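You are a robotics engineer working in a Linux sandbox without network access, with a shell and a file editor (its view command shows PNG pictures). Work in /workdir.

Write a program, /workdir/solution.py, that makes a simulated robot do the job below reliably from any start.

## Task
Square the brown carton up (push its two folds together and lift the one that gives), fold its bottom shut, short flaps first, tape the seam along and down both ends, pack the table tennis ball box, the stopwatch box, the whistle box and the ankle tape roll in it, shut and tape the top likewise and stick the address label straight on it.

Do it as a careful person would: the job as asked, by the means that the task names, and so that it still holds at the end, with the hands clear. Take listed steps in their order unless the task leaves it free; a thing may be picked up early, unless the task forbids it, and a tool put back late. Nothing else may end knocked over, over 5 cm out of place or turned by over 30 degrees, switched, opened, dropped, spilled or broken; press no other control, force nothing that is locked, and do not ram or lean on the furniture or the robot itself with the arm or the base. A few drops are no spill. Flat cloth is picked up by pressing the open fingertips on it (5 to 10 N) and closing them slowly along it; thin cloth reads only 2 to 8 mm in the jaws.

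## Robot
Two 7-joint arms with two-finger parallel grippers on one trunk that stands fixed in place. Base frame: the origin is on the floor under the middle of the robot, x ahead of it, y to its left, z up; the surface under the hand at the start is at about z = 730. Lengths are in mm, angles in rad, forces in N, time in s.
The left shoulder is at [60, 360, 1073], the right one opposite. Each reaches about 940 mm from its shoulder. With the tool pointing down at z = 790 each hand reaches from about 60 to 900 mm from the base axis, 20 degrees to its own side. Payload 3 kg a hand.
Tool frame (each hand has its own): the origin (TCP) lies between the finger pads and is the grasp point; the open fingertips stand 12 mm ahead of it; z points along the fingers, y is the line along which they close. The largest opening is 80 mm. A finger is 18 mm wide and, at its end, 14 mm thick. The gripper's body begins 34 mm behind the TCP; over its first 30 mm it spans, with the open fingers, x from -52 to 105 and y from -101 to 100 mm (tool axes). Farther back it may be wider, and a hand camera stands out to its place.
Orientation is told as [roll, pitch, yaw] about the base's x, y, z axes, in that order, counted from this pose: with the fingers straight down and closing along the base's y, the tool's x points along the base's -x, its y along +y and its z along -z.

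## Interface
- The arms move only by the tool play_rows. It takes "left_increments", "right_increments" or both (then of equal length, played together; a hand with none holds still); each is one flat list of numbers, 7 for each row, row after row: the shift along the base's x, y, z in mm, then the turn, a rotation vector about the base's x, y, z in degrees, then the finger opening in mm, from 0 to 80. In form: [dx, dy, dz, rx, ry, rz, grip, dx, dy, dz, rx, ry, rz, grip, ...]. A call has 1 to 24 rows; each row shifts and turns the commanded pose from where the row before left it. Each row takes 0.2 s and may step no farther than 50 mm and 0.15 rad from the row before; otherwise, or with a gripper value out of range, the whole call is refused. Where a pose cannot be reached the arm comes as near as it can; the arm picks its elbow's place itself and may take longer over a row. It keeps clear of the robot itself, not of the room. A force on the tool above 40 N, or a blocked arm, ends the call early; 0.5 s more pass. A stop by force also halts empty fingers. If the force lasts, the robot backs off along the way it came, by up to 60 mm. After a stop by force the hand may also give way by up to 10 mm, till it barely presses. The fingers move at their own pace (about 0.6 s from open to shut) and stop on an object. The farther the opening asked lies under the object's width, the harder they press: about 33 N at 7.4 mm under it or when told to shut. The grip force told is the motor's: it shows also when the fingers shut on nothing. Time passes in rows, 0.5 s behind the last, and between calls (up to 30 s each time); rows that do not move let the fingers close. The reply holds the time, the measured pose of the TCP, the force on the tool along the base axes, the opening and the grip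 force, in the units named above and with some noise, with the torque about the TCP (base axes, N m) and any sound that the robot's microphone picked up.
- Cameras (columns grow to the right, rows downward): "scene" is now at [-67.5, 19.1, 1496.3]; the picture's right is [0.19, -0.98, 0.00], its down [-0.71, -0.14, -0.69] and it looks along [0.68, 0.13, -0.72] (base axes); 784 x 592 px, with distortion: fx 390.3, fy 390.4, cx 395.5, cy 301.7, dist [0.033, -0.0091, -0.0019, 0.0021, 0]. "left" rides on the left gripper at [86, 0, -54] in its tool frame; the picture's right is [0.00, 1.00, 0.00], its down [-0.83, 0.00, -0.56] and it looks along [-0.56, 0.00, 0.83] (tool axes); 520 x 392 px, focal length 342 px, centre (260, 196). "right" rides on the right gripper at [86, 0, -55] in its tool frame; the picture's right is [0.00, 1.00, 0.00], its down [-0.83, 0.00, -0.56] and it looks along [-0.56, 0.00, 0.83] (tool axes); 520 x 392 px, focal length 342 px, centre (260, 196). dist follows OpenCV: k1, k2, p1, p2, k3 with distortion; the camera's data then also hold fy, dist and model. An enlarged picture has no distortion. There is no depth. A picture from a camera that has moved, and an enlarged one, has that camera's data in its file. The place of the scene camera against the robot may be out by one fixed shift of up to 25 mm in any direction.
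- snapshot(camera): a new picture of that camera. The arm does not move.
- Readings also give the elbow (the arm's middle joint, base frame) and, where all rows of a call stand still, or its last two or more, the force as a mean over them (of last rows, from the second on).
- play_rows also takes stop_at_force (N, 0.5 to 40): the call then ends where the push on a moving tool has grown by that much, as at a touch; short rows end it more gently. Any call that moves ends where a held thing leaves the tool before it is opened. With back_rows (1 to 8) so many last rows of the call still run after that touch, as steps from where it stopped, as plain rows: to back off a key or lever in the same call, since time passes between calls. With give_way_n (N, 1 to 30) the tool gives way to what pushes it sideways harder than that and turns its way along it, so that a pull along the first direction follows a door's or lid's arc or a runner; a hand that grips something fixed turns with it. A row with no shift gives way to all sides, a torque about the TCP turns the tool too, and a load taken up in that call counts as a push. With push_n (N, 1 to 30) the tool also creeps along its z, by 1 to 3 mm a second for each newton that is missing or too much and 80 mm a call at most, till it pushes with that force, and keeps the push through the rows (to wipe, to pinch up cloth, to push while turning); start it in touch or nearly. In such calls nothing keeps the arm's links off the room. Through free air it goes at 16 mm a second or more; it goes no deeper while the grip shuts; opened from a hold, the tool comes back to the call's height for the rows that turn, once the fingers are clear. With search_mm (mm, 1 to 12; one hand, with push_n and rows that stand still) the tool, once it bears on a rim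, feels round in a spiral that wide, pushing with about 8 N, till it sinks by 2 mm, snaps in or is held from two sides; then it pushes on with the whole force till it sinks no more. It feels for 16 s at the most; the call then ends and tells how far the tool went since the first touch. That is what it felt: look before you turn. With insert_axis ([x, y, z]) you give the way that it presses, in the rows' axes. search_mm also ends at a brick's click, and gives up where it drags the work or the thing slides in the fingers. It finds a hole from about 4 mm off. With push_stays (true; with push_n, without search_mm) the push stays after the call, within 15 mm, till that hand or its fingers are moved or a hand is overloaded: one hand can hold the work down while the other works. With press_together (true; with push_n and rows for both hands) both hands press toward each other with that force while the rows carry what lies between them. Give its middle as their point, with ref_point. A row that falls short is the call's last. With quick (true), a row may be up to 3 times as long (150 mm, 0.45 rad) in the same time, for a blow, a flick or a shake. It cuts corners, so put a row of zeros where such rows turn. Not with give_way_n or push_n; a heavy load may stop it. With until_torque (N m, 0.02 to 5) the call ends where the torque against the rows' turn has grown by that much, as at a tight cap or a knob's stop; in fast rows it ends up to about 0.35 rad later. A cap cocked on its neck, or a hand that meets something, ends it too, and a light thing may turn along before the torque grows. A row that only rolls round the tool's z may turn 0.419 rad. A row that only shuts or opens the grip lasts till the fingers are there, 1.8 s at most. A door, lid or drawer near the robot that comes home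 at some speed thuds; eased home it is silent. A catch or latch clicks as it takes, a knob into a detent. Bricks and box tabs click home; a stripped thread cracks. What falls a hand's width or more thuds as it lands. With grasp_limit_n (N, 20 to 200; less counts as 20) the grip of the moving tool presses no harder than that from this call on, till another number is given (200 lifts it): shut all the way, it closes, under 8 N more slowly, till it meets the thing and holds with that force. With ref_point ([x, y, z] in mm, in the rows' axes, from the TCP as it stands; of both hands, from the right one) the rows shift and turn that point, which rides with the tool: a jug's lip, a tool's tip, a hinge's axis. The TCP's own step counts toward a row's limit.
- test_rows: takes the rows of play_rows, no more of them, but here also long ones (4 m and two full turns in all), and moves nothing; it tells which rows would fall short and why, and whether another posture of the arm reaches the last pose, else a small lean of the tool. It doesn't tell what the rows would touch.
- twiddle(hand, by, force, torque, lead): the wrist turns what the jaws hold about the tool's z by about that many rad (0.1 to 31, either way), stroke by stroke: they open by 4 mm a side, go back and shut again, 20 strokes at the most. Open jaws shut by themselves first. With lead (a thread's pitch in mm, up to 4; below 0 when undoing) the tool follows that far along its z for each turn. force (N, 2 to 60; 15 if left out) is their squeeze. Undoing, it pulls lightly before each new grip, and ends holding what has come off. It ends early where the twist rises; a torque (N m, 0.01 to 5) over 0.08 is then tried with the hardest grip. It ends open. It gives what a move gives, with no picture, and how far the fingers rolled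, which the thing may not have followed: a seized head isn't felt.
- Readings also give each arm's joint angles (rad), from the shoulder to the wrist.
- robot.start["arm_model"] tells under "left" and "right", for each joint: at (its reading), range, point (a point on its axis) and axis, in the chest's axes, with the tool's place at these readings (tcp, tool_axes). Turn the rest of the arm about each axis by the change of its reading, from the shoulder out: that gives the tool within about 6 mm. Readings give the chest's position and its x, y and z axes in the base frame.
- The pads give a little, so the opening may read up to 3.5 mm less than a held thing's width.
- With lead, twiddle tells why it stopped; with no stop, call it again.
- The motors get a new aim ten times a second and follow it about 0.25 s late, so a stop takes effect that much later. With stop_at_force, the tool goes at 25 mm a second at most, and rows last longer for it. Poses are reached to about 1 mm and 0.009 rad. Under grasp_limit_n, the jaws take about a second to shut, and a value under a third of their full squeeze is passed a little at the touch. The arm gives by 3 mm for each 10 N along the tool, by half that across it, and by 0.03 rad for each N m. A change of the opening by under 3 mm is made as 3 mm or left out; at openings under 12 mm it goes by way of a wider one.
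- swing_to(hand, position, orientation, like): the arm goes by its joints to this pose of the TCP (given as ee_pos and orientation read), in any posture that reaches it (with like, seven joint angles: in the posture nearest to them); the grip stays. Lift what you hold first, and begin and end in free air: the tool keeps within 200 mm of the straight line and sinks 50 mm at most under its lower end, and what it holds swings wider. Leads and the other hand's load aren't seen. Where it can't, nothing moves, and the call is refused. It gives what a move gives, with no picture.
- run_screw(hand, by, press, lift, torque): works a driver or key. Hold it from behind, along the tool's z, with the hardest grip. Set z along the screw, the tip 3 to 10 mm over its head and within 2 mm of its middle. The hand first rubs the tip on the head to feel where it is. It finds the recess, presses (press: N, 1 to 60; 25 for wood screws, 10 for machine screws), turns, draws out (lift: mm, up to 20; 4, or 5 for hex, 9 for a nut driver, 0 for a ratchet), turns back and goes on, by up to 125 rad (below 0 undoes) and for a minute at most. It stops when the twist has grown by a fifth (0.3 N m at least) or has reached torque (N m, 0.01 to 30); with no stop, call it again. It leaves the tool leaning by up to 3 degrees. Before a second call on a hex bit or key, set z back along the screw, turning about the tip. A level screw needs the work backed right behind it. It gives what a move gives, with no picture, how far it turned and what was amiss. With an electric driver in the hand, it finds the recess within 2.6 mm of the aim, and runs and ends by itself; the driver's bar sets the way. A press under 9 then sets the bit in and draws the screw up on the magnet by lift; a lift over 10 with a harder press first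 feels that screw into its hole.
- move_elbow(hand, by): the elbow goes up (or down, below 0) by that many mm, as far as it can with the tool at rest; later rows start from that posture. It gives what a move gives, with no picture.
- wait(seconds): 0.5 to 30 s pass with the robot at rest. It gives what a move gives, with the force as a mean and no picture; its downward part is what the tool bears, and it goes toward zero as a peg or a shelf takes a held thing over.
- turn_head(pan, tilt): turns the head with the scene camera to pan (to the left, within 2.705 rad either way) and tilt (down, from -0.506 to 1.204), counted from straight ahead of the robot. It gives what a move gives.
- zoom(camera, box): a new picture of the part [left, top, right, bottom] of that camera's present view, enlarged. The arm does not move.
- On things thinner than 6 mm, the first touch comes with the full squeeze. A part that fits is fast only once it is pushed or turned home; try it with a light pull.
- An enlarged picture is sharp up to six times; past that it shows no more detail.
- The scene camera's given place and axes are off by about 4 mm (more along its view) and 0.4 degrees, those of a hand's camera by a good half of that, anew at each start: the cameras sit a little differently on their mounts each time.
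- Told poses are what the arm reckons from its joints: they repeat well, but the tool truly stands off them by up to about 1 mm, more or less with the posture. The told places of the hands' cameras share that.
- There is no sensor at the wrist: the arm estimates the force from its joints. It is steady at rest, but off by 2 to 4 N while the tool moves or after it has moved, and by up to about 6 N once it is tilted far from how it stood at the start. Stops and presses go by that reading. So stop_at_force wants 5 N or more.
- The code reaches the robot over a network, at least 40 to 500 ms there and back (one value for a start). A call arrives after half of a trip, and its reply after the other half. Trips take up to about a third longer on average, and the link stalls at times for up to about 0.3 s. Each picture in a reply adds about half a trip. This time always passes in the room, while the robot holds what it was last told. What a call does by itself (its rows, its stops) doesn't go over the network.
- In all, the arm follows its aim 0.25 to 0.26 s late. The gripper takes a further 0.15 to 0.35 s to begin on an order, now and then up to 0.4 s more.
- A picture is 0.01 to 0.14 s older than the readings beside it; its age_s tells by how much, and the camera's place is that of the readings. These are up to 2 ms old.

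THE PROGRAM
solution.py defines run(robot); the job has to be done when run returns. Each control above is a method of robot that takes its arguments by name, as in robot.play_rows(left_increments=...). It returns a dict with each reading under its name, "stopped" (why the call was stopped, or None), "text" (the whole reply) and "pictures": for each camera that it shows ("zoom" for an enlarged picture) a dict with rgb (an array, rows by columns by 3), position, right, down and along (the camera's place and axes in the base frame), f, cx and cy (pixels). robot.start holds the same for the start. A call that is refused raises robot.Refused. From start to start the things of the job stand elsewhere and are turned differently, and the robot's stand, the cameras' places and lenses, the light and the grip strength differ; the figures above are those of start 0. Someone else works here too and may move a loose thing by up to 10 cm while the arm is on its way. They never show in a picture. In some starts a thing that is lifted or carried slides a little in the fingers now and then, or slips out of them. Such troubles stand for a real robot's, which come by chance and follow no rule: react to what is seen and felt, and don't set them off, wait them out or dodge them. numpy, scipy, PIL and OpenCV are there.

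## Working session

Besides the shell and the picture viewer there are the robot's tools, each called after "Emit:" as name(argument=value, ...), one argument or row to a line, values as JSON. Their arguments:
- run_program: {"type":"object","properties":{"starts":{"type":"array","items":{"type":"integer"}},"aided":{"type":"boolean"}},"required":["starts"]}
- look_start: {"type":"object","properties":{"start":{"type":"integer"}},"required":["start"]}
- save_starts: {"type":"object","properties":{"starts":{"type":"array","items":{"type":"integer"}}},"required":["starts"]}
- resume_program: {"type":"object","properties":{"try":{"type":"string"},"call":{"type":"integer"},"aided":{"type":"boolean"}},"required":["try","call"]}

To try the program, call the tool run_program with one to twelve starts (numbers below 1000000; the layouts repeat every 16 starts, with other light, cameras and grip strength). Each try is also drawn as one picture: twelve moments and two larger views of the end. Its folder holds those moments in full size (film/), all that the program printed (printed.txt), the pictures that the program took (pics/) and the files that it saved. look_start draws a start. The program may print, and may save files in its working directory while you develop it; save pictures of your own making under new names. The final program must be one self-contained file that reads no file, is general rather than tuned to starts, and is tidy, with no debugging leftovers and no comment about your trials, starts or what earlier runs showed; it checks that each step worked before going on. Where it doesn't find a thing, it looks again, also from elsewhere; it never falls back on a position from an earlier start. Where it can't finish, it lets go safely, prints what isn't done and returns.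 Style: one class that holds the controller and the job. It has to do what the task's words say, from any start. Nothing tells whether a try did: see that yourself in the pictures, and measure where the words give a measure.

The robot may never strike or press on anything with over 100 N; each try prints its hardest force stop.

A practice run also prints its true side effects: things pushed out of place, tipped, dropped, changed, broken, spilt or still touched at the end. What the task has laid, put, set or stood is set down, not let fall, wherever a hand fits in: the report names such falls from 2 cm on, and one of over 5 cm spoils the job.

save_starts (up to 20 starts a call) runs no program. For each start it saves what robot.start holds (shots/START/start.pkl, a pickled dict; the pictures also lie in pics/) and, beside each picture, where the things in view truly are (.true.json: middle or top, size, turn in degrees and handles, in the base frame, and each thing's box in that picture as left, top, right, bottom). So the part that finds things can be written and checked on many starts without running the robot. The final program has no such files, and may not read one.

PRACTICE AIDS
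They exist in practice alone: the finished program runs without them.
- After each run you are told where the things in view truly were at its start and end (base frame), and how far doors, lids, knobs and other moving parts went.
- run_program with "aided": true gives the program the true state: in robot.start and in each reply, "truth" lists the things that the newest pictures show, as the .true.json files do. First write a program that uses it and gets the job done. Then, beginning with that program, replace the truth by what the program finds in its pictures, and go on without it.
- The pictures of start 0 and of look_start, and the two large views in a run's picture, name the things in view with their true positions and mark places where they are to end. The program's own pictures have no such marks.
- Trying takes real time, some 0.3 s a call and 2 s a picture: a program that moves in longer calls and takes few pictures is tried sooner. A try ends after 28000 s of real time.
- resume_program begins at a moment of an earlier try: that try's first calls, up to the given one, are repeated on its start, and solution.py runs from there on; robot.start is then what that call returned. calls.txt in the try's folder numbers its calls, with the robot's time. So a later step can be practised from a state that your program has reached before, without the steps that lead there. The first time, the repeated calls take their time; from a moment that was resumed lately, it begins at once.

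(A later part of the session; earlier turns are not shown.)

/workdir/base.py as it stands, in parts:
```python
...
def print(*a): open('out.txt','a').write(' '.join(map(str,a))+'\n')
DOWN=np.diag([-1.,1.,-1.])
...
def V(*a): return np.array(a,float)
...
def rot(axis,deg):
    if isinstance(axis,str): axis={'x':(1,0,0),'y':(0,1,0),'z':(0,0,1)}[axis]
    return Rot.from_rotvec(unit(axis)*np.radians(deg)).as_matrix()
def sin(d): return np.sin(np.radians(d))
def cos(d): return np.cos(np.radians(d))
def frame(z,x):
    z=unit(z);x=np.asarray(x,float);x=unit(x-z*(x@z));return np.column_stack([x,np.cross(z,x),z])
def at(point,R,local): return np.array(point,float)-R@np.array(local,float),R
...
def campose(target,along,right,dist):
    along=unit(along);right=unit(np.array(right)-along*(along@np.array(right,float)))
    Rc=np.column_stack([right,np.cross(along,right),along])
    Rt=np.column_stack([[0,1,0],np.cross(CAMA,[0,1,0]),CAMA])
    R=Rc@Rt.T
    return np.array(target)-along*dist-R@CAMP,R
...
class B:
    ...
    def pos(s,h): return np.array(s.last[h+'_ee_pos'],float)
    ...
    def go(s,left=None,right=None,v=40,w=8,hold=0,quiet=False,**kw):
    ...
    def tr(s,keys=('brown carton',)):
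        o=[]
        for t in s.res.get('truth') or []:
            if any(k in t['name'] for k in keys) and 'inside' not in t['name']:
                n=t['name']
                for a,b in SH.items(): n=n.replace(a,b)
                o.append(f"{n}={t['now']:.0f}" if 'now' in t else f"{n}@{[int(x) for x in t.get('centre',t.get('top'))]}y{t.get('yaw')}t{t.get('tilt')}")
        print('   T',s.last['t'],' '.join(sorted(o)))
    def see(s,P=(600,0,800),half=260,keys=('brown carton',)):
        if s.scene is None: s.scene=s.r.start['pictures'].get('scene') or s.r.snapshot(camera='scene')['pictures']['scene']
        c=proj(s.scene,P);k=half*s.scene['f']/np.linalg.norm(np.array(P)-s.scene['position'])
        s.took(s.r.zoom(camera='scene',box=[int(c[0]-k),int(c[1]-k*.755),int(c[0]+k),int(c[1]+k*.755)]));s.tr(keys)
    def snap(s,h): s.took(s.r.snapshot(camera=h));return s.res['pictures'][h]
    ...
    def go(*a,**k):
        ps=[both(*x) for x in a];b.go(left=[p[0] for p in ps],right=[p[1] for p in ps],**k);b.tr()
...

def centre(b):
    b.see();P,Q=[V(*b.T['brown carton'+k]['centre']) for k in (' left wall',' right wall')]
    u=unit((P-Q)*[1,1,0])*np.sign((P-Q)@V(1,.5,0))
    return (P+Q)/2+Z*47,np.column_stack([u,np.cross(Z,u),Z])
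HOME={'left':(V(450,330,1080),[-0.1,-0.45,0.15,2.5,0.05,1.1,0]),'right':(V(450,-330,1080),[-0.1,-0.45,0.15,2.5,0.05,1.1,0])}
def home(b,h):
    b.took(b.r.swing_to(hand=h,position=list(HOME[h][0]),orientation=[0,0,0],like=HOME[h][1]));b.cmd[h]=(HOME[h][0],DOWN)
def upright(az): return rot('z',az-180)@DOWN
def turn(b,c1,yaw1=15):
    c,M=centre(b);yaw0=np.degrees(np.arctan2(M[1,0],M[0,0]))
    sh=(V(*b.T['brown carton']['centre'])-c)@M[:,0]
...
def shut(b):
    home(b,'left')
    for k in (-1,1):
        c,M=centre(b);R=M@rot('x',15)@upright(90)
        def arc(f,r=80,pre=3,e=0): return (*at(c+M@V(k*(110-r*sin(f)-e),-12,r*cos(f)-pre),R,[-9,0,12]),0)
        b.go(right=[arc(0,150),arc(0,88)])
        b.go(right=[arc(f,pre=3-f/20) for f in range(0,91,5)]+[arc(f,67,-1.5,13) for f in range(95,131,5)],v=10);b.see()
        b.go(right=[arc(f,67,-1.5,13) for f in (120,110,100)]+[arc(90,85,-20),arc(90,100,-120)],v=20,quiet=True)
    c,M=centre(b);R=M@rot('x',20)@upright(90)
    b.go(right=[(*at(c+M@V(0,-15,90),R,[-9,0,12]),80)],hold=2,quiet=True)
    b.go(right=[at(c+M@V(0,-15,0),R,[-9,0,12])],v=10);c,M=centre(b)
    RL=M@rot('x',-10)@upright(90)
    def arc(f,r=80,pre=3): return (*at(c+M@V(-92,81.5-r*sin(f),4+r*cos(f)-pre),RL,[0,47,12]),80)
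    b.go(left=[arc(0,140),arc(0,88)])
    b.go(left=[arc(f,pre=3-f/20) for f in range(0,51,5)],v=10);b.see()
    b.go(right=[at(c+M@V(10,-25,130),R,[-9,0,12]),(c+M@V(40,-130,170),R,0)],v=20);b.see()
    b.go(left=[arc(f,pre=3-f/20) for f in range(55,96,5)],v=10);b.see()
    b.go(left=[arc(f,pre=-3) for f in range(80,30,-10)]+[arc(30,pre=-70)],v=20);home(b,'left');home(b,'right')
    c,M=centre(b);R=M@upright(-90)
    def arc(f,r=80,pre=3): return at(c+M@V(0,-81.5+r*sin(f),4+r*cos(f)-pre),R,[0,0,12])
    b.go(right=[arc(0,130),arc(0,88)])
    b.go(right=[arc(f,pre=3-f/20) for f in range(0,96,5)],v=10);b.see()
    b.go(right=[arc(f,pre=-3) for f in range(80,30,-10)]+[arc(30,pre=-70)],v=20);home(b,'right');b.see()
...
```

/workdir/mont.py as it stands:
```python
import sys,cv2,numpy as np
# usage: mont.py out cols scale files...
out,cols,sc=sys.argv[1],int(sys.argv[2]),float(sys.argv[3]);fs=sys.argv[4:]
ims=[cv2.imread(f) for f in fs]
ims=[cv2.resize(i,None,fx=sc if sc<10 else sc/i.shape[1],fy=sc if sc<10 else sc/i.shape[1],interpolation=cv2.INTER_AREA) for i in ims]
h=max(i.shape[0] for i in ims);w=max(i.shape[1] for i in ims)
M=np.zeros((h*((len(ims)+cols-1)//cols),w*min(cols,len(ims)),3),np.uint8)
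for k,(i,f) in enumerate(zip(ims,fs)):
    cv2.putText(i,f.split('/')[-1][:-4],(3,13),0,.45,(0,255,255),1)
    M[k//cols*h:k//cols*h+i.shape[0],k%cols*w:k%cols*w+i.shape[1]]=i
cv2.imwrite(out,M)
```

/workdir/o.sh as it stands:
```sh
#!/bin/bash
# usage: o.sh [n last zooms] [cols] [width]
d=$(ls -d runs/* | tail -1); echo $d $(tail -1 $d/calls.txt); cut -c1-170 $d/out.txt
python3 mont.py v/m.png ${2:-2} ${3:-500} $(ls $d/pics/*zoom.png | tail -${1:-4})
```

Emit:
resume_program(
  try="018_start1",
  call=59,
  aided=true,
)

```text
start 1: the program ran to its end; ended at 104 s after 13 calls; force stops 0; side effects: parcel left bottom is still touched; parcel back bottom is still touched; parcel right bottom is still touched; picture: runs/019_start1/film.png
truly, at the start (base frame, mm): brown carton middle [658.0, 55.0, 732.0], turned -90.0 degrees; table tennis ball box middle [514.0, 314.0, 761.0], turned 95.0 degrees; brown carton inside top [613.0, 55.0, 813.0], turned -90.0 degrees; stopwatch box middle [590.0, 366.0, 755.0], turned 95.0 degrees; whistle box middle [595.0, 256.0, 754.0], turned 95.0 degrees; ankle tape roll middle [666.0, 293.0, 759.0], turned 95.0 degrees; address label middle [797.0, 295.0, 805.0], turned -90.0 degrees; gear board middle [589.0, 321.0, 735.0], turned 95.0 degrees; brown carton back bottom flap middle [567.0, -105.0, 741.0], turned to 0.0 degrees (shut 90.0, open 0.0); brown carton right bottom flap middle [571.0, -135.0, 735.0], turned to -0.0 degrees (shut 90.0, open 0.0); brown carton back wall middle [658.0, -105.0, 741.0], turned to 178.0 degrees (shut 90.0, open 0.0); brown carton front bottom flap middle [567.0, 55.0, 732.0], turned to 0.0 degrees (shut 90.0, open 0.0); brown carton left bottom flap middle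 [571.0, 85.0, 738.0], turned to 0.0 degrees (shut 90.0, open 0.0); brown carton back top flap middle [749.0, -105.0, 741.0], turned to 0.0 degrees (shut 90.0, open 0.0); brown carton left wall middle [658.0, 85.0, 738.0], turned to 2.0 degrees (shut 90.0, open 0.0); red tape gun middle [661.0, -335.0, 769.0], turned 0.0 degrees
truly, at the end (base frame, mm): brown carton middle [576.0, 56.0, 861.0], turned -166.0 degrees; table tennis ball box middle [514.0, 314.0, 761.0], turned 95.0 degrees; brown carton inside top [596.0, -24.0, 906.0], turned -166.0 degrees; stopwatch box middle [590.0, 366.0, 755.0], turned 95.0 degrees; whistle box middle [595.0, 256.0, 754.0], turned 95.0 degrees; ankle tape roll middle [666.0, 293.0, 759.0], turned 95.0 degrees; address label middle [797.0, 295.0, 805.0], turned -90.0 degrees; brown carton right bottom flap middle [524.0, -43.0, 908.0], turned to 90.8 degrees (shut 90.0, open 0.0); brown carton left bottom flap middle [661.0, -6.0, 908.0], turned to 90.6 degrees (shut 90.0, open 0.0); brown carton back bottom flap middle [610.0, -107.0, 953.0], turned to -3.6 degrees (shut 90.0, open 0.0); brown carton front bottom flap middle [576.0, 57.0, 953.0], turned to -1.4 degrees (shut 90.0, open 0.0); brown carton back wall middle [609.0, -105.0, 861.0], turned to 92.4 degrees (shut 90.0, open 0.0); brown carton right wall middle [484.0, -51.0, 861.0], turned to 87.6 degrees (shut 90.0, open 0.0); brown carton left wall middle [701.0, 2.0, 861.0], turned to 87.6 degrees (shut 90.0, open 0.0); brown carton back top flap middle [609.0, -103.0, 770.0], turned to 2.1 degrees (shut 90.0, open 0.0); brown carton front top flap middle [576.0, 55.0, 770.0], turned to 0.9 degrees (shut 90.0, open 0.0)
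truly, parts that move: brown carton back bottom flap turns from 90 (shut) to 0 (open) degrees: 0 at the start, -3.6 to 0.2 on the way, -3.6 at the end; brown carton right bottom flap turns from 90 (shut) to 0 (open) degrees: -0 at the start, -0 to 126.7 on the way, 90.8 at the end; brown carton back wall turns from 90 (shut) to 0 (open) degrees: 178 at the start, 84.8 to 178 on the way, 92.4 at the end; brown carton front bottom flap turns from 90 (shut) to 0 (open) degrees: 0 at the start, -1.5 to 0.3 on the way, -1.4 at the end; brown carton left bottom flap turns from 90 (shut) to 0 (open) degrees: 0 at the start, 0 to 126.3 on the way, 90.6 at the end; brown carton back top flap turns from 90 (shut) to 0 (open) degrees: 0 at the start, 0 to 2.1 on the way, 2.1 at the end; brown carton left wall turns from 90 (shut) to 0 (open) degrees: 2 at the start, 2 to 95.2 on the way, 87.6 at the end; brown carton right wall turns from 90 (shut) to 0 (open) degrees: 95.2 at the start, 87.6 to 95.2 on the way, 87.6 at the end
```

```bash
cd /workdir && cat runs/019_start1/out.txt
```

```text
   T 101.8 C@[576, 56, 861]y-166.0t90 bB=-4 bT=2 bW=92 fB=-1 fT=1 lB=91 lW=88 rB=91 rW=88
10 0 0 left hand would fall short: row 4, 5, 6, 7, 8, 9, 10, 11 (row 4: the arm would meet the other arm; short by 10.0 mm and 0.0 rad; no clear posture reaches the last pose from here; it does with the tool turned by [0.07, -0.244, 0.052] rad about the base axes)
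30 0 0 every row is in reach
10 15 0 left hand would fall short: row 5, 6, 7, 8, 9, 10, 11 (row 5: the arm would meet the other arm; short by 17.0 mm and 0.0 rad; another posture of the arm reaches the last pose)
10 30 0 every row is in reach
25 15 0 every row is in reach
25 30 0 every row is in reach
10 15 -30 left hand would fall short: row 4, 5, 6, 7, 8, 9, 10, 11 (row 4: the arm would meet the other arm; short by 14.0 mm and 0.0 rad; another posture of the arm reaches the last pose)
10 15 30 left hand would fall short: row 4, 5, 6, 7, 8, 9, 10, 11 (row 4: the arm would meet the other arm; short by 3.0 mm and 0.0 rad; another posture of the arm reaches the last pose)
10 15 60 left hand would fall short: row 4, 5, 6, 7, 8, 9, 10, 11 (row 4: the arm would meet the other arm; short by 9.0 mm and 0.0 rad; no clear posture reaches the last pose from here; it does with the tool turned by [-0.244, 0.07, -0.087] rad about the base axes)
0 20 90 left hand would fall short: row 2, 3, 4, 5, 6, 7, 8, 9, 10, 11 (row 2: the arm would meet the other arm; short by 69.0 mm and 0.0 rad; no clear posture reaches the last pose from here; it does with the tool turned by [-0.244, -0.052, -0.087] rad about the base
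20 20 90 left hand would fall short: row 2, 3, 4, 5, 6, 7, 8, 9, 10, 11 (row 2: the arm would meet the other arm; short by 32.0 mm and 0.0 rad; another posture of the arm reaches the last pose)
```

```bash
cd /workdir && python3 - <<'EOF'
s=open('base.py').read()
s=s.replace("""v=10);c,M=centre(b)
    RL=M@rot('x',-10)@upright(90)""","""v=10)
def longs(b):
    c,M=centre(b);R=b.cmd['right'][1]
    RL=M@rot('x',-22)@rot('y',-22)@upright(90)""").replace("RL,[0,47,12]),80)","RL,[0,40,12]),80)")
s=s.replace("""                o.append(f"{n}={t['now']:.0f}" if""","""                if 'now' in t and (n in('bW','rW') or abs(t['now'])<2.5): continue
                o.append(f"{n}={t['now']:.0f}" if""")
open('base.py','w').write(s)
EOF
cat base.py > solution.py; cat >> solution.py <<'EOF'
def run(robot):
    b=B(robot);longs(b)
    c,M=centre(b)
    R=M@rot('z',-45)@rot('y',-25)@DOWN
    b.go(left=[(*at(c+M@V(-72,0,100),R,[9,0,12]),80)],hold=2)
    for z in (50,30,15,7,0):
        b.go(left=[at(c+M@V(-72,0,z),R,[9,0,12])],v=10);b.see()
    b.see((600,-340,770),keys=('gun',));g=b.T['red tape gun'];G=rot('z',g['yaw']);P=V(*g['handles'][0])+G@V(50,0,0)
    b.go(right=[(P+Z*100,G@DOWN,50)]);b.snap('right');b.go(right=[(P,)],v=15);b.snap('right')
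    b.go(right=[(P,None,0)],hold=3,grasp_limit_n=200);print(b.last['right_finger_force'])
    b.go(right=[(P+Z*150,)],v=21,hold=3);b.snap('right');b.see((600,-340,900),keys=('gun',));print(b.T['red tape gun'],b.last['right_torque'])
EOF
```

```text
(no output)
```

Emit:
resume_program(
  try="018_start1",
  call=58,
  aided=true,
)

```text
start 1: the program ran to its end; ended at 152 s after 40 calls; force stops 0; side effects: parcel gun is still touched; parcel back bottom is still touched; parcel front bottom is still touched; picture: runs/020_start1/film.png
truly, at the start (base frame, mm): brown carton middle [658.0, 55.0, 732.0], turned -90.0 degrees; table tennis ball box middle [514.0, 314.0, 761.0], turned 95.0 degrees; brown carton inside top [613.0, 55.0, 813.0], turned -90.0 degrees; stopwatch box middle [590.0, 366.0, 755.0], turned 95.0 degrees; whistle box middle [595.0, 256.0, 754.0], turned 95.0 degrees; ankle tape roll middle [666.0, 293.0, 759.0], turned 95.0 degrees; address label middle [797.0, 295.0, 805.0], turned -90.0 degrees; gear board middle [589.0, 321.0, 735.0], turned 95.0 degrees; brown carton back bottom flap middle [567.0, -105.0, 741.0], turned to 0.0 degrees (shut 90.0, open 0.0); brown carton right bottom flap middle [571.0, -135.0, 735.0], turned to -0.0 degrees (shut 90.0, open 0.0); brown carton back wall middle [658.0, -105.0, 741.0], turned to 178.0 degrees (shut 90.0, open 0.0); brown carton front bottom flap middle [567.0, 55.0, 732.0], turned to 0.0 degrees (shut 90.0, open 0.0); brown carton left bottom flap middle [571.0, 85.0, 738.0], turned to 0.0 degrees (shut 90.0, open 0.0); brown carton back top flap middle [749.0, -105.0, 741.0], turned to 0.0 degrees (shut 90.0, open 0.0); brown carton left wall middle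 [658.0, 85.0, 738.0], turned to 2.0 degrees (shut 90.0, open 0.0); red tape gun middle [661.0, -335.0, 769.0], turned 0.0 degrees
truly, at the end (base frame, mm): brown carton middle [570.0, 72.0, 861.0], turned -169.0 degrees; table tennis ball box middle [514.0, 314.0, 761.0], turned 95.0 degrees; stopwatch box middle [590.0, 366.0, 755.0], turned 95.0 degrees; whistle box middle [595.0, 256.0, 754.0], turned 95.0 degrees; ankle tape roll middle [666.0, 293.0, 759.0], turned 95.0 degrees; address label middle [797.0, 295.0, 805.0], turned -90.0 degrees; brown carton right bottom flap middle [516.0, -22.0, 909.0], turned to 89.5 degrees (shut 90.0, open 0.0); brown carton back bottom flap middle [594.0, -51.0, 924.0], turned to 72.5 degrees (shut 90.0, open 0.0); red tape gun middle [662.0, -334.0, 919.0], turned 0.0 degrees; brown carton right wall middle [476.0, -30.0, 861.0], turned to 90.0 degrees (shut 90.0, open 0.0); brown carton front bottom flap middle [578.0, 32.0, 914.0], turned to 86.9 degrees (shut 90.0, open 0.0); brown carton back wall middle [602.0, -89.0, 861.0], turned to 90.0 degrees (shut 90.0, open 0.0); brown carton left bottom flap middle [656.0, 5.0, 909.0], turned to 89.5 degrees (shut 90.0, open 0.0); brown carton right top flap middle [476.0, -30.0, 774.0], turned to 0.0 degrees (shut 90.0, open 0.0); brown carton back top flap middle [601.0, -88.0, 770.0], turned to 1.0 degrees (shut 90.0, open 0.0); tape gun board middle [668.0, -340.0, 735.0], turned -90.0 degrees
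truly, parts that move: brown carton back bottom flap turns from 90 (shut) to 0 (open) degrees: 0 at the start, -3.6 to 90.3 on the way, 72.5 at the end; brown carton right bottom flap turns from 90 (shut) to 0 (open) degrees: -0 at the start, -0 to 126.7 on the way, 89.5 at the end; brown carton back wall turns from 90 (shut) to 0 (open) degrees: 178 at the start, 84.8 to 178 on the way, 90 at the end; brown carton front bottom flap turns from 90 (shut) to 0 (open) degrees: 0 at the start, -1.5 to 90.3 on the way, 86.9 at the end; brown carton left bottom flap turns from 90 (shut) to 0 (open) degrees: 0 at the start, 0 to 126.3 on the way, 89.5 at the end; brown carton back top flap turns from 90 (shut) to 0 (open) degrees: 0 at the start, -1 to 4.3 on the way, 1 at the end; brown carton left wall turns from 90 (shut) to 0 (open) degrees: 2 at the start, 2 to 95.2 on the way, 89.8 at the end; brown carton right wall turns from 90 (shut) to 0 (open) degrees: 95.2 at the start, 87.6 to 95.2 on the way, 90 at the end
```

```bash
cd /workdir && ./o.sh 16 4 320; d=$(ls -d runs/* | tail -1); python3 mont.py v/m.png 4 320 $(ls $d/pics/*zoom.png | sed -n '2p;4p;5p;6p;7p;13p;14p;15p') $(ls $d/pics/*right.png | tail -3)
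```

```text
runs/020_start1 98 152.2 s zoom
   T 98.7 C@[576, 56, 861]y-166.0t90 bB=-4 lB=90 lW=88 rB=90
L [444.  22. 993.] e [-0.3 -1.2  0.2] 0.2 F [-0.5, -1.3, 2.0] w 79.8 ey 312 [ 0.1 -0.1  0.6  2.6 -0.3  0.1 -0.2]
L [458. -38. 959.] e [ 0.6 -0.9  2.4] 0.6 F [-2.2, 0.0, 6.3] w 80.1
   T 105.2 C@[576, 56, 861]y-166.0t90 bB=-3 fB=50 lB=91 lW=88 rB=91
R [ 662. -141. 1078.] e [-0.2  0.4 -1.1] 0.6 F [-0.3, 0.3, -0.6] w 44.5
   T 108.7 C@[576, 56, 861]y-166.0t90 fB=51 lB=89 rB=85
L [463. -56. 903.] e [ 0.9 -1.6  8.2] 1.5 F [0.7, -2.4, 23.0] w 80.1
   T 111.3 C@[576, 56, 861]y-166.0t90 fB=90 lB=90 rB=90
L [ 453.  -17. 1048.] e [-0.3 -0.8 -0.5] 0.5 F [-0.1, -3.1, -2.4] w 79.8
   T 118.8 C@[576, 56, 861]y-166.0t90 fB=45 rB=84
R [ 612. -104. 1009.] e [-0.8  0.6  0.3] 0.2 F [1.2, -0.2, 0.3] w 0.0 ey -309 [ 0.2  0.2  0.2  1.9 -0.1  1.  -1.3]
R [593. -26. 919.] e [-0.1  1.3  7.2] 0.2 F [0.3, -0.1, 12.7] w 0.0
   T 127.3 C@[573, 51, 861]y-167.0t90 bB=90 bT=4 fB=41 lB=90 lW=90 rB=90
R [ 602.  -65. 1063.] e [-0.9 -0.4  0.4] 0.2 F [-0.4, -0.4, -2.8] w 0.0
   T 132.7 C@[572, 52, 861]y-167.0t90 bB=45 fB=41 rB=87
   T 132.7 C@[572, 52, 861]y-167.0t90 bB=45 fB=41 rB=87
L [ 523.  -47. 1023.] e [ 0.5 -0.6 -0.2] 0.1 F [-0.9, -4.2, -0.9] w 79.8 ey 299 [ 0.2  0.1  0.5  2.2 -0.3  0.4  0.4]
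L [523. -47. 973.] e [-0.1 -0.3  0.6] 0.3 F [0.1, -3.9, 1.3] w 79.8
   T 137.8 C@[570, 62, 861]y-167.0t87 bB=45 fB=59 lB=88 lW=90 rB=88
L [523. -47. 953.] e [ 0.1 -0.3  1.4] 0.2 F [-0.2, -2.9, 4.1] w 79.8
   T 139.1 C@[569, 73, 861]y-169.0t90 bB=49 fB=71 lB=89 lW=90 rB=88
L [523. -47. 938.] e [ 0.1 -1.2  3.1] 0.3 F [0.6, -4.5, 7.0] w 80.1
   T 140.3 C@[569, 75, 861]y-169.0t90 bB=63 fB=81 lB=89 lW=90 rB=89
L [523. -47. 930.] e [ 0.4 -2.1  7.4] 0.9 F [-1.4, -2.8, 14.9] w 80.1
   T 141.3 C@[569, 74, 861]y-169.0t90 bB=69 fB=84 lB=89 lW=90 rB=89
L [523. -47. 923.] e [ 0.8 -2.9 12.5] 2.1 F [-1.9, -2.3, 25.6] w 80.1
   T 142.4 C@[569, 72, 861]y-169.0t90 bB=72 fB=86 lB=90 lW=90 rB=90
   T 142.4 
R [ 618. -352.  869.] e [-0.7  0.5  0.3] 0.2 F [0.6, -0.5, -0.9] w 50.1 ey -371 [-0.1  0.3  0.1  2.2 -0.1  0.6  0.1]
R [ 618. -352.  769.] e [-0.3  0.2 -0.2] 0.2 F [1.1, 0.6, 0.9] w 50.1
R [ 618. -352.  769.] e [-0.3  0.2  0.3] 0.2 F [-3.1, 0.6, 4.9] w 22.1 ey -374 [-0.1  0.6  0.1  2.2 -0.1  0.4  0.1]
34.8
R [ 618. -352.  919.] e [-0.2  0.   0.8] 0.3 F [0.2, -0.3, -5.1] w 22.1 ey -368 [-0.1  0.2  0.1  2.2 -0.1  0.7  0.1]
   T 151.9 red tape gun@[662, -334, 919]y0.0t0 tape gun board@[668, -340, 735]y-90.0t0
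{'name': 'red tape gun', 'centre': [662.0, -334.0, 919.0], 'size': [307.0, 125.0, 58.0], 'yaw': 0.0, 'tilt': 0, 'foot_top_z': [889.0, 950.0], 'handles': [[569.0, -351.0, 
```

View /workdir/v/m.png

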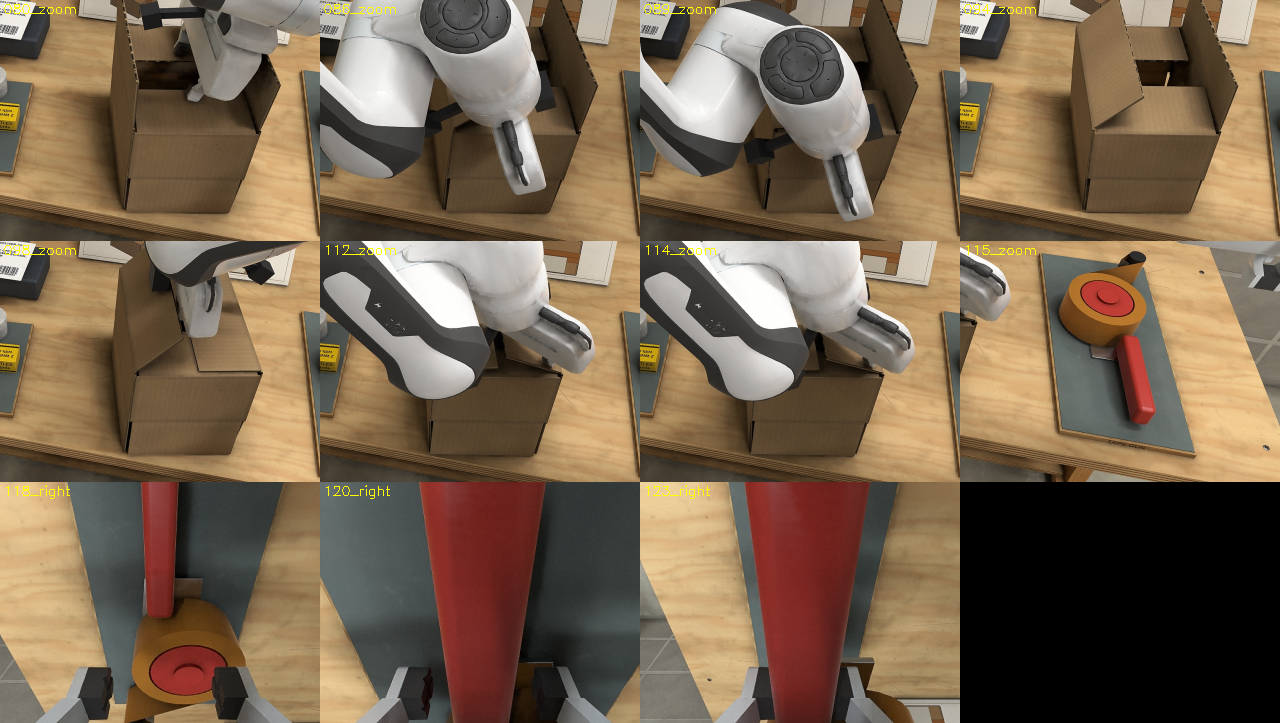

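```bash
cd /workdir
cat >> base.py <<'EOF'
def holdlong(b):
    c,M=centre(b);R=M@rot('z',-20)@rot('y',-25)@DOWN;r=66
    def at_(f,pre=0): return (*at(c+M@V(-82,0,4+r*cos(f)+3.5*sin(f)-pre),R,[9,0,12]),min(80,2*(80-r*sin(f)+3.5*cos(f))/cos(20)))
    b.go(left=[at_(40,-60),at_(40,-10)],hold=1)
    b.go(left=[at_(f,(f-40)/10) for f in np.linspace(40,90,17)]+[at_(90,10)],v=10);b.see()
def gunpose(c,M,x,z,e): return at(c+M@V(x,0,z),M@frame([0,1,0],[-cos(e),0,sin(e)]),[-183,-34,0])
def gunstate(b):
    g=b.T['red tape gun'];R=b.R('right');p=b.pos('right');h=R.T@(V(*g['handles'][0])-p);m=R.T@(V(*g['centre'])-p)
    print('     gun',(h-[50,0,0]).round(),(m-[-43,17,0]).round(),'Tq',b.last['right_torque'],[t for t in b.res['truth'] if 'tape' in t['name'] and 'gun' not in t['name'] and 'ankle' not in t['name']])
EOF
cat base.py > solution.py; cat >> solution.py <<'EOF'
def run(robot):
    b=B(robot);holdlong(b)
    b.see((600,-340,770),keys=('gun',));g=b.T['red tape gun'];G=rot('z',g['yaw']);P=V(*g['handles'][0])+G@V(50,0,0)
    b.go(right=[(P+Z*100,G@DOWN,50),(P,)],quiet=True);b.go(right=[(P,None,0)],hold=3,grasp_limit_n=200,quiet=True)
    c,M=centre(b);p,R=gunpose(c,M,160,40,80)
    b.go(right=[(P+Z*200,),(V(680,-220,1120),R),(p,R)]);b.see((650,-20,950),300);gunstate(b)
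    def go(ps,v=8): b.go(right=[gunpose(c,M,*p) for p in ps],v=v);b.see((650,-20,950),250);gunstate(b)
    go([(145,-50,85)],15)
    go([(120,-50,85)],4)
    go([(120,-25,85)])
    go([(120,0,85)])
    go([(117,9,83),(108,16,80)])
    go([(80,16,80)])
EOF
grep -n swing runs/020_start1/calls.txt
```

```text
32:32 49.9 s swing_to
33:33 52.1 s swing_to
42:42 69.6 s swing_to
69:69 116.1 s swing_to
70:70 118.8 s swing_to
76:76 132.7 s swing_to
```

Emit:
resume_program(
  try="020_start1",
  call=76,
  aided=true,
)

```text
start 1: the program crashed; ended at 133 s after 2 calls; force stops 0; side effects: none; picture: runs/021_start1/film.png
truly, at the start (base frame, mm): brown carton middle [658.0, 55.0, 732.0], turned -90.0 degrees; table tennis ball box middle [514.0, 314.0, 761.0], turned 95.0 degrees; brown carton inside top [613.0, 55.0, 813.0], turned -90.0 degrees; stopwatch box middle [590.0, 366.0, 755.0], turned 95.0 degrees; whistle box middle [595.0, 256.0, 754.0], turned 95.0 degrees; ankle tape roll middle [666.0, 293.0, 759.0], turned 95.0 degrees; address label middle [797.0, 295.0, 805.0], turned -90.0 degrees; gear board middle [589.0, 321.0, 735.0], turned 95.0 degrees; brown carton back bottom flap middle [567.0, -105.0, 741.0], turned to 0.0 degrees (shut 90.0, open 0.0); brown carton right bottom flap middle [571.0, -135.0, 735.0], turned to -0.0 degrees (shut 90.0, open 0.0); brown carton back wall middle [658.0, -105.0, 741.0], turned to 178.0 degrees (shut 90.0, open 0.0); brown carton front bottom flap middle [567.0, 55.0, 732.0], turned to 0.0 degrees (shut 90.0, open 0.0); brown carton left bottom flap middle [571.0, 85.0, 738.0], turned to 0.0 degrees (shut 90.0, open 0.0); brown carton back top flap middle [749.0, -105.0, 741.0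], turned to 0.0 degrees (shut 90.0, open 0.0); brown carton left wall middle [658.0, 85.0, 738.0], turned to 2.0 degrees (shut 90.0, open 0.0); red tape gun middle [661.0, -335.0, 769.0], turned 0.0 degrees
truly, at the end (base frame, mm): brown carton middle [572.0, 52.0, 861.0], turned -167.0 degrees; table tennis ball box middle [514.0, 314.0, 761.0], turned 95.0 degrees; brown carton inside top [591.0, -28.0, 906.0], turned -167.0 degrees; stopwatch box middle [590.0, 366.0, 755.0], turned 95.0 degrees; whistle box middle [595.0, 256.0, 754.0], turned 95.0 degrees; ankle tape roll middle [666.0, 293.0, 759.0], turned 95.0 degrees; address label middle [797.0, 295.0, 805.0], turned -90.0 degrees; brown carton back bottom flap middle [602.0, -80.0, 941.0], turned to 45.3 degrees (shut 90.0, open 0.0); brown carton right bottom flap middle [521.0, -45.0, 910.0], turned to 87.0 degrees (shut 90.0, open 0.0); brown carton back wall middle [609.0, -108.0, 861.0], turned to 90.4 degrees (shut 90.0, open 0.0); brown carton right wall middle [481.0, -54.0, 861.0], turned to 89.6 degrees (shut 90.0, open 0.0); brown carton front bottom flap middle [578.0, 26.0, 943.0], turned to 41.1 degrees (shut 90.0, open 0.0); gear board middle [589.0, 321.0, 735.0], turned 95.0 degrees; red tape gun middle [661.0, -335.0, 769.0], turned 0.0 degrees; tape gun board middle [668.0, -340.0, 735.0], turned -90.0 degrees; brown carton right top flap middle [481.0, -54.0, 774.0], turned to 0.0 degrees (shut 90.0, open 0.0)
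truly, parts that move: brown carton back bottom flap turns from 90 (shut) to 0 (open) degrees: 0 at the start, -3.6 to 90.3 on the way, 45.3 at the end; brown carton right bottom flap turns from 90 (shut) to 0 (open) degrees: -0 at the start, -0 to 90.8 on the way, 87 at the end; brown carton back wall turns from 90 (shut) to 0 (open) degrees: 178 at the start, 90.3 to 178 on the way, 90.4 at the end; brown carton front bottom flap turns from 90 (shut) to 0 (open) degrees: 0 at the start, -1.4 to 90.3 on the way, 41.1 at the end; brown carton left bottom flap turns from 90 (shut) to 0 (open) degrees: 0 at the start, 0 to 90.7 on the way, 86.7 at the end; brown carton back top flap turns from 90 (shut) to 0 (open) degrees: 0 at the start, 0 to 4.3 on the way, 1.7 at the end; brown carton left wall turns from 90 (shut) to 0 (open) degrees: 2 at the start, 2 to 89.7 on the way, 89.6 at the end; brown carton right wall turns from 90 (shut) to 0 (open) degrees: 87.6 at the start, 87.6 to 89.7 on the way, 89.6 at the end
Traceback (most recent call last):
  File "solution.py", line 203, in run
    b=B(robot);holdlong(b)
               ~~~~~~~~^^^
  File "solution.py", line 194, in holdlong
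    c,M=centre(b);R=M@rot('z',-20)@rot('y',-25)@DOWN;r=66
        ~~~~~~^^^
  File "solution.py", line 145, in centre
    b.see();P,Q=[V(*b.T['brown carton'+k]['centre']) for k in (' left wall',' right wall')]
                    ~~~^^^^^^^^^^^^^^^^^^
KeyError: 'brown carton left wall'
```

```bash
cd /workdir && ./o.sh 6 3 430
```

```text
runs/021_start1 78 133.0 s zoom
   T 132.7 C@[572, 52, 861]y-167.0t90 bB=45 fB=41 rB=87
```

View /workdir/v/m.png

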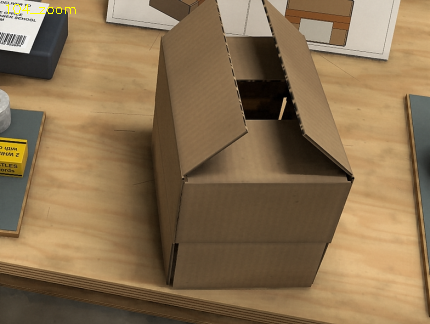

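```bash
cd /workdir && python3 - <<'EOF'
s=open('base.py').read()
i=s.index("def centre(b):");j=s.index("HOME={")
s=s[:i]+'''def centre(b):
    b.see();t=b.T['brown carton'];M=rot('z',(t['yaw']+45)%180-45)
    return V(*t['centre'])+M@V(0,-81.75,47),M
def run(robot):
    import traceback
    b=B(robot)
    try: main(b)
    except Exception: print(traceback.format_exc()[-400:])
    robot.turn_head(pan=2.6,tilt=-.4)
'''+s[j:]
open('base.py','w').write(s)
t=open('solution.py').read();t=t[t.rindex('def run(robot):'):].replace("def run(robot):\n    b=B(robot);","def main(b):\n    ")
open('solution.py','w').write(s+t)
EOF
```

```text
(no output)
```

Emit:
resume_program(
  try="020_start1",
  call=76,
  aided=true,
)

```text
start 1: the program ran to its end; ended at 167 s after 25 calls; force stops 0; side effects: parcel gun is still touched; parcel back bottom is still touched; parcel front bottom is still touched; picture: runs/022_start1/film.png
truly, at the start (base frame, mm): brown carton middle [658.0, 55.0, 732.0], turned -90.0 degrees; table tennis ball box middle [514.0, 314.0, 761.0], turned 95.0 degrees; brown carton inside top [613.0, 55.0, 813.0], turned -90.0 degrees; stopwatch box middle [590.0, 366.0, 755.0], turned 95.0 degrees; whistle box middle [595.0, 256.0, 754.0], turned 95.0 degrees; ankle tape roll middle [666.0, 293.0, 759.0], turned 95.0 degrees; address label middle [797.0, 295.0, 805.0], turned -90.0 degrees; gear board middle [589.0, 321.0, 735.0], turned 95.0 degrees; brown carton back bottom flap middle [567.0, -105.0, 741.0], turned to 0.0 degrees (shut 90.0, open 0.0); brown carton right bottom flap middle [571.0, -135.0, 735.0], turned to -0.0 degrees (shut 90.0, open 0.0); brown carton back wall middle [658.0, -105.0, 741.0],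 turned to 178.0 degrees (shut 90.0, open 0.0); brown carton front bottom flap middle [567.0, 55.0, 732.0], turned to 0.0 degrees (shut 90.0, open 0.0); brown carton left bottom flap middle [571.0, 85.0, 738.0], turned to 0.0 degrees (shut 90.0, open 0.0); brown carton back top flap middle [749.0, -105.0, 741.0], turned to 0.0 degrees (shut 90.0, open 0.0); brown carton left wall middle [658.0, 85.0, 738.0], turned to 2.0 degrees (shut 90.0, open 0.0); red tape gun middle [661.0, -335.0, 769.0], turned 0.0 degrees
truly, at the end (base frame, mm): brown carton middle [570.0, 52.0, 861.0], turned -167.0 degrees; table tennis ball box middle [514.0, 314.0, 761.0], turned 95.0 degrees; stopwatch box middle [590.0, 366.0, 755.0], turned 95.0 degrees; whistle box middle [595.0, 256.0, 754.0], turned 95.0 degrees; ankle tape roll middle [666.0, 293.0, 759.0], turned 95.0 degrees; address label middle [797.0, 295.0, 805.0], turned -90.0 degrees; brown carton right bottom flap middle [520.0, -44.0, 908.0], turned to 90.0 degrees (shut 90.0, open 0.0); red tape gun middle [691.0, -4.0, 1074.0], turned 13.0 degrees; brown carton right wall middle [481.0, -54.0, 861.0], turned to 90.2 degrees (shut 90.0, open 0.0); brown carton back bottom flap middle [599.0, -68.0, 912.0], turned to 90.3 degrees (shut 90.0, open 0.0); brown carton front bottom flap middle [580.0, 12.0, 912.0], turned to 90.3 degrees (shut 90.0, open 0.0); brown carton back wall middle [609.0, -107.0, 861.0], turned to 89.8 degrees (shut 90.0, open 0.0); brown carton front top flap middle [571.0, 51.0, 770.0], turned to 0.7 degrees (shut 90.0, open 0.0); brown carton left top flap middle [698.0, -2.0, 774.0], turned to -0.0 degrees (shut 90.0, open 0.0); tape gun board middle [668.0, -340.0, 735.0], turned -90.0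 degrees; gear board middle [589.0, 321.0, 735.0], turned 95.0 degrees
truly, parts that move: brown carton back bottom flap turns from 90 (shut) to 0 (open) degrees: 0 at the start, 0 to 90.3 on the way, 90.3 at the end; brown carton right bottom flap turns from 90 (shut) to 0 (open) degrees: -0 at the start, -0 to 90 on the way, 90 at the end; brown carton back wall turns from 90 (shut) to 0 (open) degrees: 178 at the start, 89.8 to 178 on the way, 89.8 at the end; brown carton front bottom flap turns from 90 (shut) to 0 (open) degrees: 0 at the start, 0 to 90.3 on the way, 90.3 at the end; brown carton left bottom flap turns from 90 (shut) to 0 (open) degrees: 0 at the start, 0 to 90 on the way, 90 at the end; brown carton back top flap turns from 90 (shut) to 0 (open) degrees: 0 at the start, 0 to 1.7 on the way, 1.5 at the end; brown carton left wall turns from 90 (shut) to 0 (open) degrees: 2 at the start, 2 to 90.2 on the way, 90.2 at the end; brown carton right wall turns from 90 (shut) to 0 (open) degrees: 89.6 at the start, 89.6 to 90.2 on the way, 90.2 at the end
```

```bash
cd /workdir && ./o.sh 6 3 430
```

```text
runs/022_start1 101 166.6 s turn_head
   T 132.7 C@[572, 52, 861]y-167.0t90 bB=45 fB=41 rB=87
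L [514. -46. 989.] e [ 0.2 -0.3  0.9] 0.2 F [-1.5, -2.8, -2.1] w 79.8 ey 297 [ 0.1  0.2  0.7  2.2 -0.8  0.6  1.2]
L [514. -46. 920.] e [ 0.  -1.6  7.7] 0.2 F [0.6, -3.7, 16.5] w 30.0
   T 140.6 C@[570, 52, 861]y-167.0t90 bB=90 fB=90 lB=90 rB=90
   T 140.6 
   T 145.7 C@[570, 52, 861]y-167.0t90 bB=90 fB=90 lB=90 rB=90
R [ 746.    9. 1134.] e [ 0.3 -1.   0.2] 0.4 F [1.0, -1.9, -3.7] w 22.1 ey -332 [-0.   0.8  0.4  1.2  1.3  1.4  1. ]
   T 152.2 C@[570, 52, 861]y-167.0t90 bB=90 fB=90 lB=90 rB=90
     gun [-2. -2.  2.] [-3. -1.  2.] Tq [-0.22, 0.09, 0.31] []
R [ 747.    9. 1043.] e [-0.6 -0.3  0.6] 0.6 F [2.4, -2.1, -3.8] w 22.1
   T 154.4 C@[570, 52, 861]y-167.0t90 bB=90 fB=90 lB=90 lW=90 rB=90
     gun [-2. -0.  1.] [-3. -0.  0.] Tq [-0.25, 0.07, 0.44] []
R [ 723.    3. 1043.] e [ 1.  -0.8  0.9] 1.6 F [8.3, 0.3, -5.5] w 22.1
   T 156.7 C@[570, 52, 861]y-167.0t90 bB=90 fB=90 lB=90 lW=90 rB=90
     gun [-2. -1.  0.] [-2. -0.  0.] Tq [0.15, -0.77, 0.66] []
   ! heard: rip
R [ 723.    3. 1068.] e [ 0.8 -0.8 -0.1] 1.7 F [6.7, -0.1, -6.5] w 22.1
   T 158.4 C@[570, 52, 861]y-167.0t90 bB=90 fB=90 lB=90 rB=90
     gun [-2. -0.  0.] [-2. -0.  0.] Tq [0.36, -0.73, 0.5] []
   ! heard: rip
R [ 723.    3. 1093.] e [ 0.6 -1.  -0.4] 1.6 F [6.6, -0.1, -5.9] w 22.1
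   T 160.2 C@[570, 52, 861]y-167.0t90 bB=90 fB=90 lB=90 rB=90
     gun [-1. -1.  0.] [-2.  0.  0.] Tq [0.3, -0.7, 0.52] []
   ! heard: rip
R [ 695.   -3. 1110.] e [ 0.1 -0.   2.7] 1.5 F [7.7, -1.1, -0.9] w 22.1
   T 162.0 C@[570, 52, 861]y-167.0t90 bB=90 fB=90 lB=90 rB=90
     gun [-2. -1.  1.] [-2. -0. -0.] Tq [0.17, -0.55, 0.62] []
   ! heard: rip
R [ 668.   -9. 1110.] e [-0.5 -0.3  5.1] 0.9 F [4.3, 0.2, 6.3] w 22.1
   T 163.6 C@[570, 52, 861]y-167.0t90 bB=90 fB=90 lB=90 rB=90
     gun [-1. -1.  0.] [-2.  0. -1.] Tq [0.08, -0.26, 0.51] []
```

View /workdir/v/m.png

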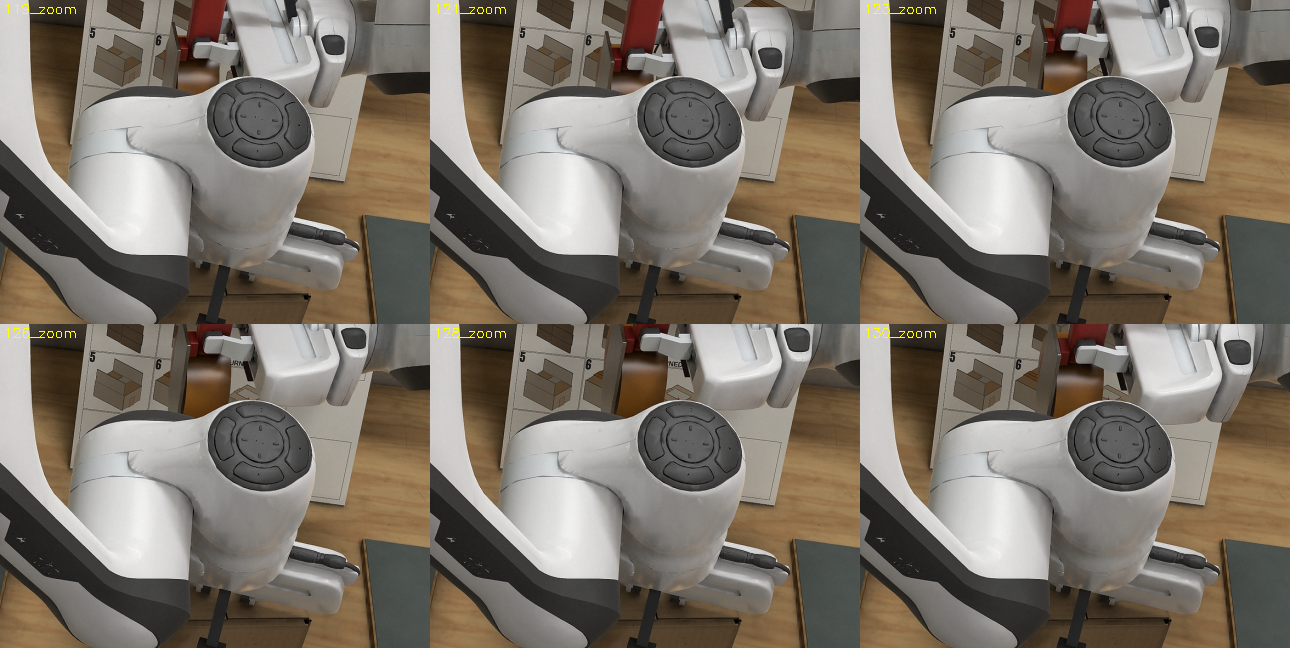

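```bash
cd /workdir && sed -i '/robot.turn_head(pan=2.6/d' base.py && cat base.py > solution.py; cat >> solution.py <<'EOF'
def main(b):
    c,M=centre(b)
    def go(ps,v=8): b.go(right=[gunpose(c,M,*p) for p in ps],v=v);b.see((520,-40,920),170);gunstate(b)
    go([(40,15,80)])
    p,R=b.cmd['left'];b.go(left=[(p-R[:,2]*40,),(p+V(-30,200,100),DOWN)],quiet=True);b.see()
    b.go(left=campose(c+M@V(60,0,20),M@V(.25,-1,-.75),M@V(-1,0,0),260));b.snap('left')
    go([(-60,15,80)]);b.snap('left')
    go([(-95,15,45)])
    R=M@rot('x',-25)@upright(90)
    b.go(left=[(*at(c+M@V(60,45,40),R,[9,0,12]),40)]);b.go(left=[at(c+M@V(60,45,0),R,[9,0,12])],v=8)
    go([(-108,16,38),(-117,9,35),(-120,0,33)])
    go([(-120,-50,33)])
    for e in (42,50,58,66): go([(-120,-50,e)])
    go([(-150,-50,66)])
EOF
```

```text
(no output)
```

Emit:
resume_program(
  try="022_start1",
  call=100,
  aided=true,
)

```text
start 1: the program ran to its end; ended at 202 s after 29 calls; force stops 0; side effects: parcel gun is still touched; parcel front bottom is still touched; picture: runs/023_start1/film.png
truly, at the start (base frame, mm): brown carton middle [658.0, 55.0, 732.0], turned -90.0 degrees; table tennis ball box middle [514.0, 314.0, 761.0], turned 95.0 degrees; brown carton inside top [613.0, 55.0, 813.0], turned -90.0 degrees; stopwatch box middle [590.0, 366.0, 755.0], turned 95.0 degrees; whistle box middle [595.0, 256.0, 754.0], turned 95.0 degrees; ankle tape roll middle [666.0, 293.0, 759.0], turned 95.0 degrees; address label middle [797.0, 295.0, 805.0], turned -90.0 degrees; gear board middle [589.0, 321.0, 735.0], turned 95.0 degrees; brown carton back bottom flap middle [567.0, -105.0, 741.0], turned to 0.0 degrees (shut 90.0, open 0.0); brown carton right bottom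 flap middle [571.0, -135.0, 735.0], turned to -0.0 degrees (shut 90.0, open 0.0); brown carton back wall middle [658.0, -105.0, 741.0], turned to 178.0 degrees (shut 90.0, open 0.0); brown carton front bottom flap middle [567.0, 55.0, 732.0], turned to 0.0 degrees (shut 90.0, open 0.0); brown carton left bottom flap middle [571.0, 85.0, 738.0], turned to 0.0 degrees (shut 90.0, open 0.0); brown carton back top flap middle [749.0, -105.0, 741.0], turned to 0.0 degrees (shut 90.0, open 0.0); brown carton left wall middle [658.0, 85.0, 738.0], turned to 2.0 degrees (shut 90.0, open 0.0); red tape gun middle [661.0, -335.0, 769.0], turned 0.0 degrees
truly, at the end (base frame, mm): brown carton middle [570.0, 52.0, 861.0], turned -167.0 degrees; table tennis ball box middle [514.0, 314.0, 761.0], turned 95.0 degrees; brown carton inside top [589.0, -28.0, 906.0], turned -167.0 degrees; stopwatch box middle [590.0, 366.0, 755.0], turned 95.0 degrees; whistle box middle [595.0, 256.0, 754.0], turned 95.0 degrees; ankle tape roll middle [666.0, 293.0, 759.0], turned 95.0 degrees; address label middle [797.0, 295.0, 805.0], turned -90.0 degrees; brown carton left bottom flap middle [659.0, -12.0, 908.0], turned to 90.0 degrees (shut 90.0, open 0.0); brown carton front bottom flap middle [580.0, 12.0, 912.0], turned to 90.3 degrees (shut 90.0, open 0.0); red tape gun middle [448.0, -59.0, 1035.0], turned 16.0 degrees; brown carton left wall middle [699.0, -2.0, 861.0], turned to 90.1 degrees (shut 90.0, open 0.0); brown carton back bottom flap middle [599.0, -68.0, 912.0], turned to 90.3 degrees (shut 90.0, open 0.0); brown carton right bottom flap middle [520.0, -44.0, 908.0], turned to 90.0 degrees (shut 90.0, open 0.0); brown carton back wall middle [609.0, -108.0, 861.0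], turned to 89.9 degrees (shut 90.0, open 0.0); brown carton front top flap middle [571.0, 51.0, 770.0], turned to 0.6 degrees (shut 90.0, open 0.0); brown carton right wall middle [481.0, -54.0, 861.0], turned to 90.1 degrees (shut 90.0, open 0.0)
truly, parts that move: brown carton back bottom flap turns from 90 (shut) to 0 (open) degrees: 0 at the start, 0 to 90.3 on the way, 90.3 at the end; brown carton right bottom flap turns from 90 (shut) to 0 (open) degrees: -0 at the start, -0 to 90 on the way, 90 at the end; brown carton back wall turns from 90 (shut) to 0 (open) degrees: 178 at the start, 89.8 to 178 on the way, 89.9 at the end; brown carton front bottom flap turns from 90 (shut) to 0 (open) degrees: 0 at the start, 0 to 90.3 on the way, 90.3 at the end; brown carton left bottom flap turns from 90 (shut) to 0 (open) degrees: 0 at the start, 0 to 90 on the way, 90 at the end; brown carton back top flap turns from 90 (shut) to 0 (open) degrees: 0 at the start, 0 to 1.7 on the way, 1.5 at the end; brown carton left wall turns from 90 (shut) to 0 (open) degrees: 2 at the start, 2 to 90.2 on the way, 90.1 at the end; brown carton right wall turns from 90 (shut) to 0 (open) degrees: 89.6 at the start, 89.6 to 90.2 on the way, 90.1 at the end
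```

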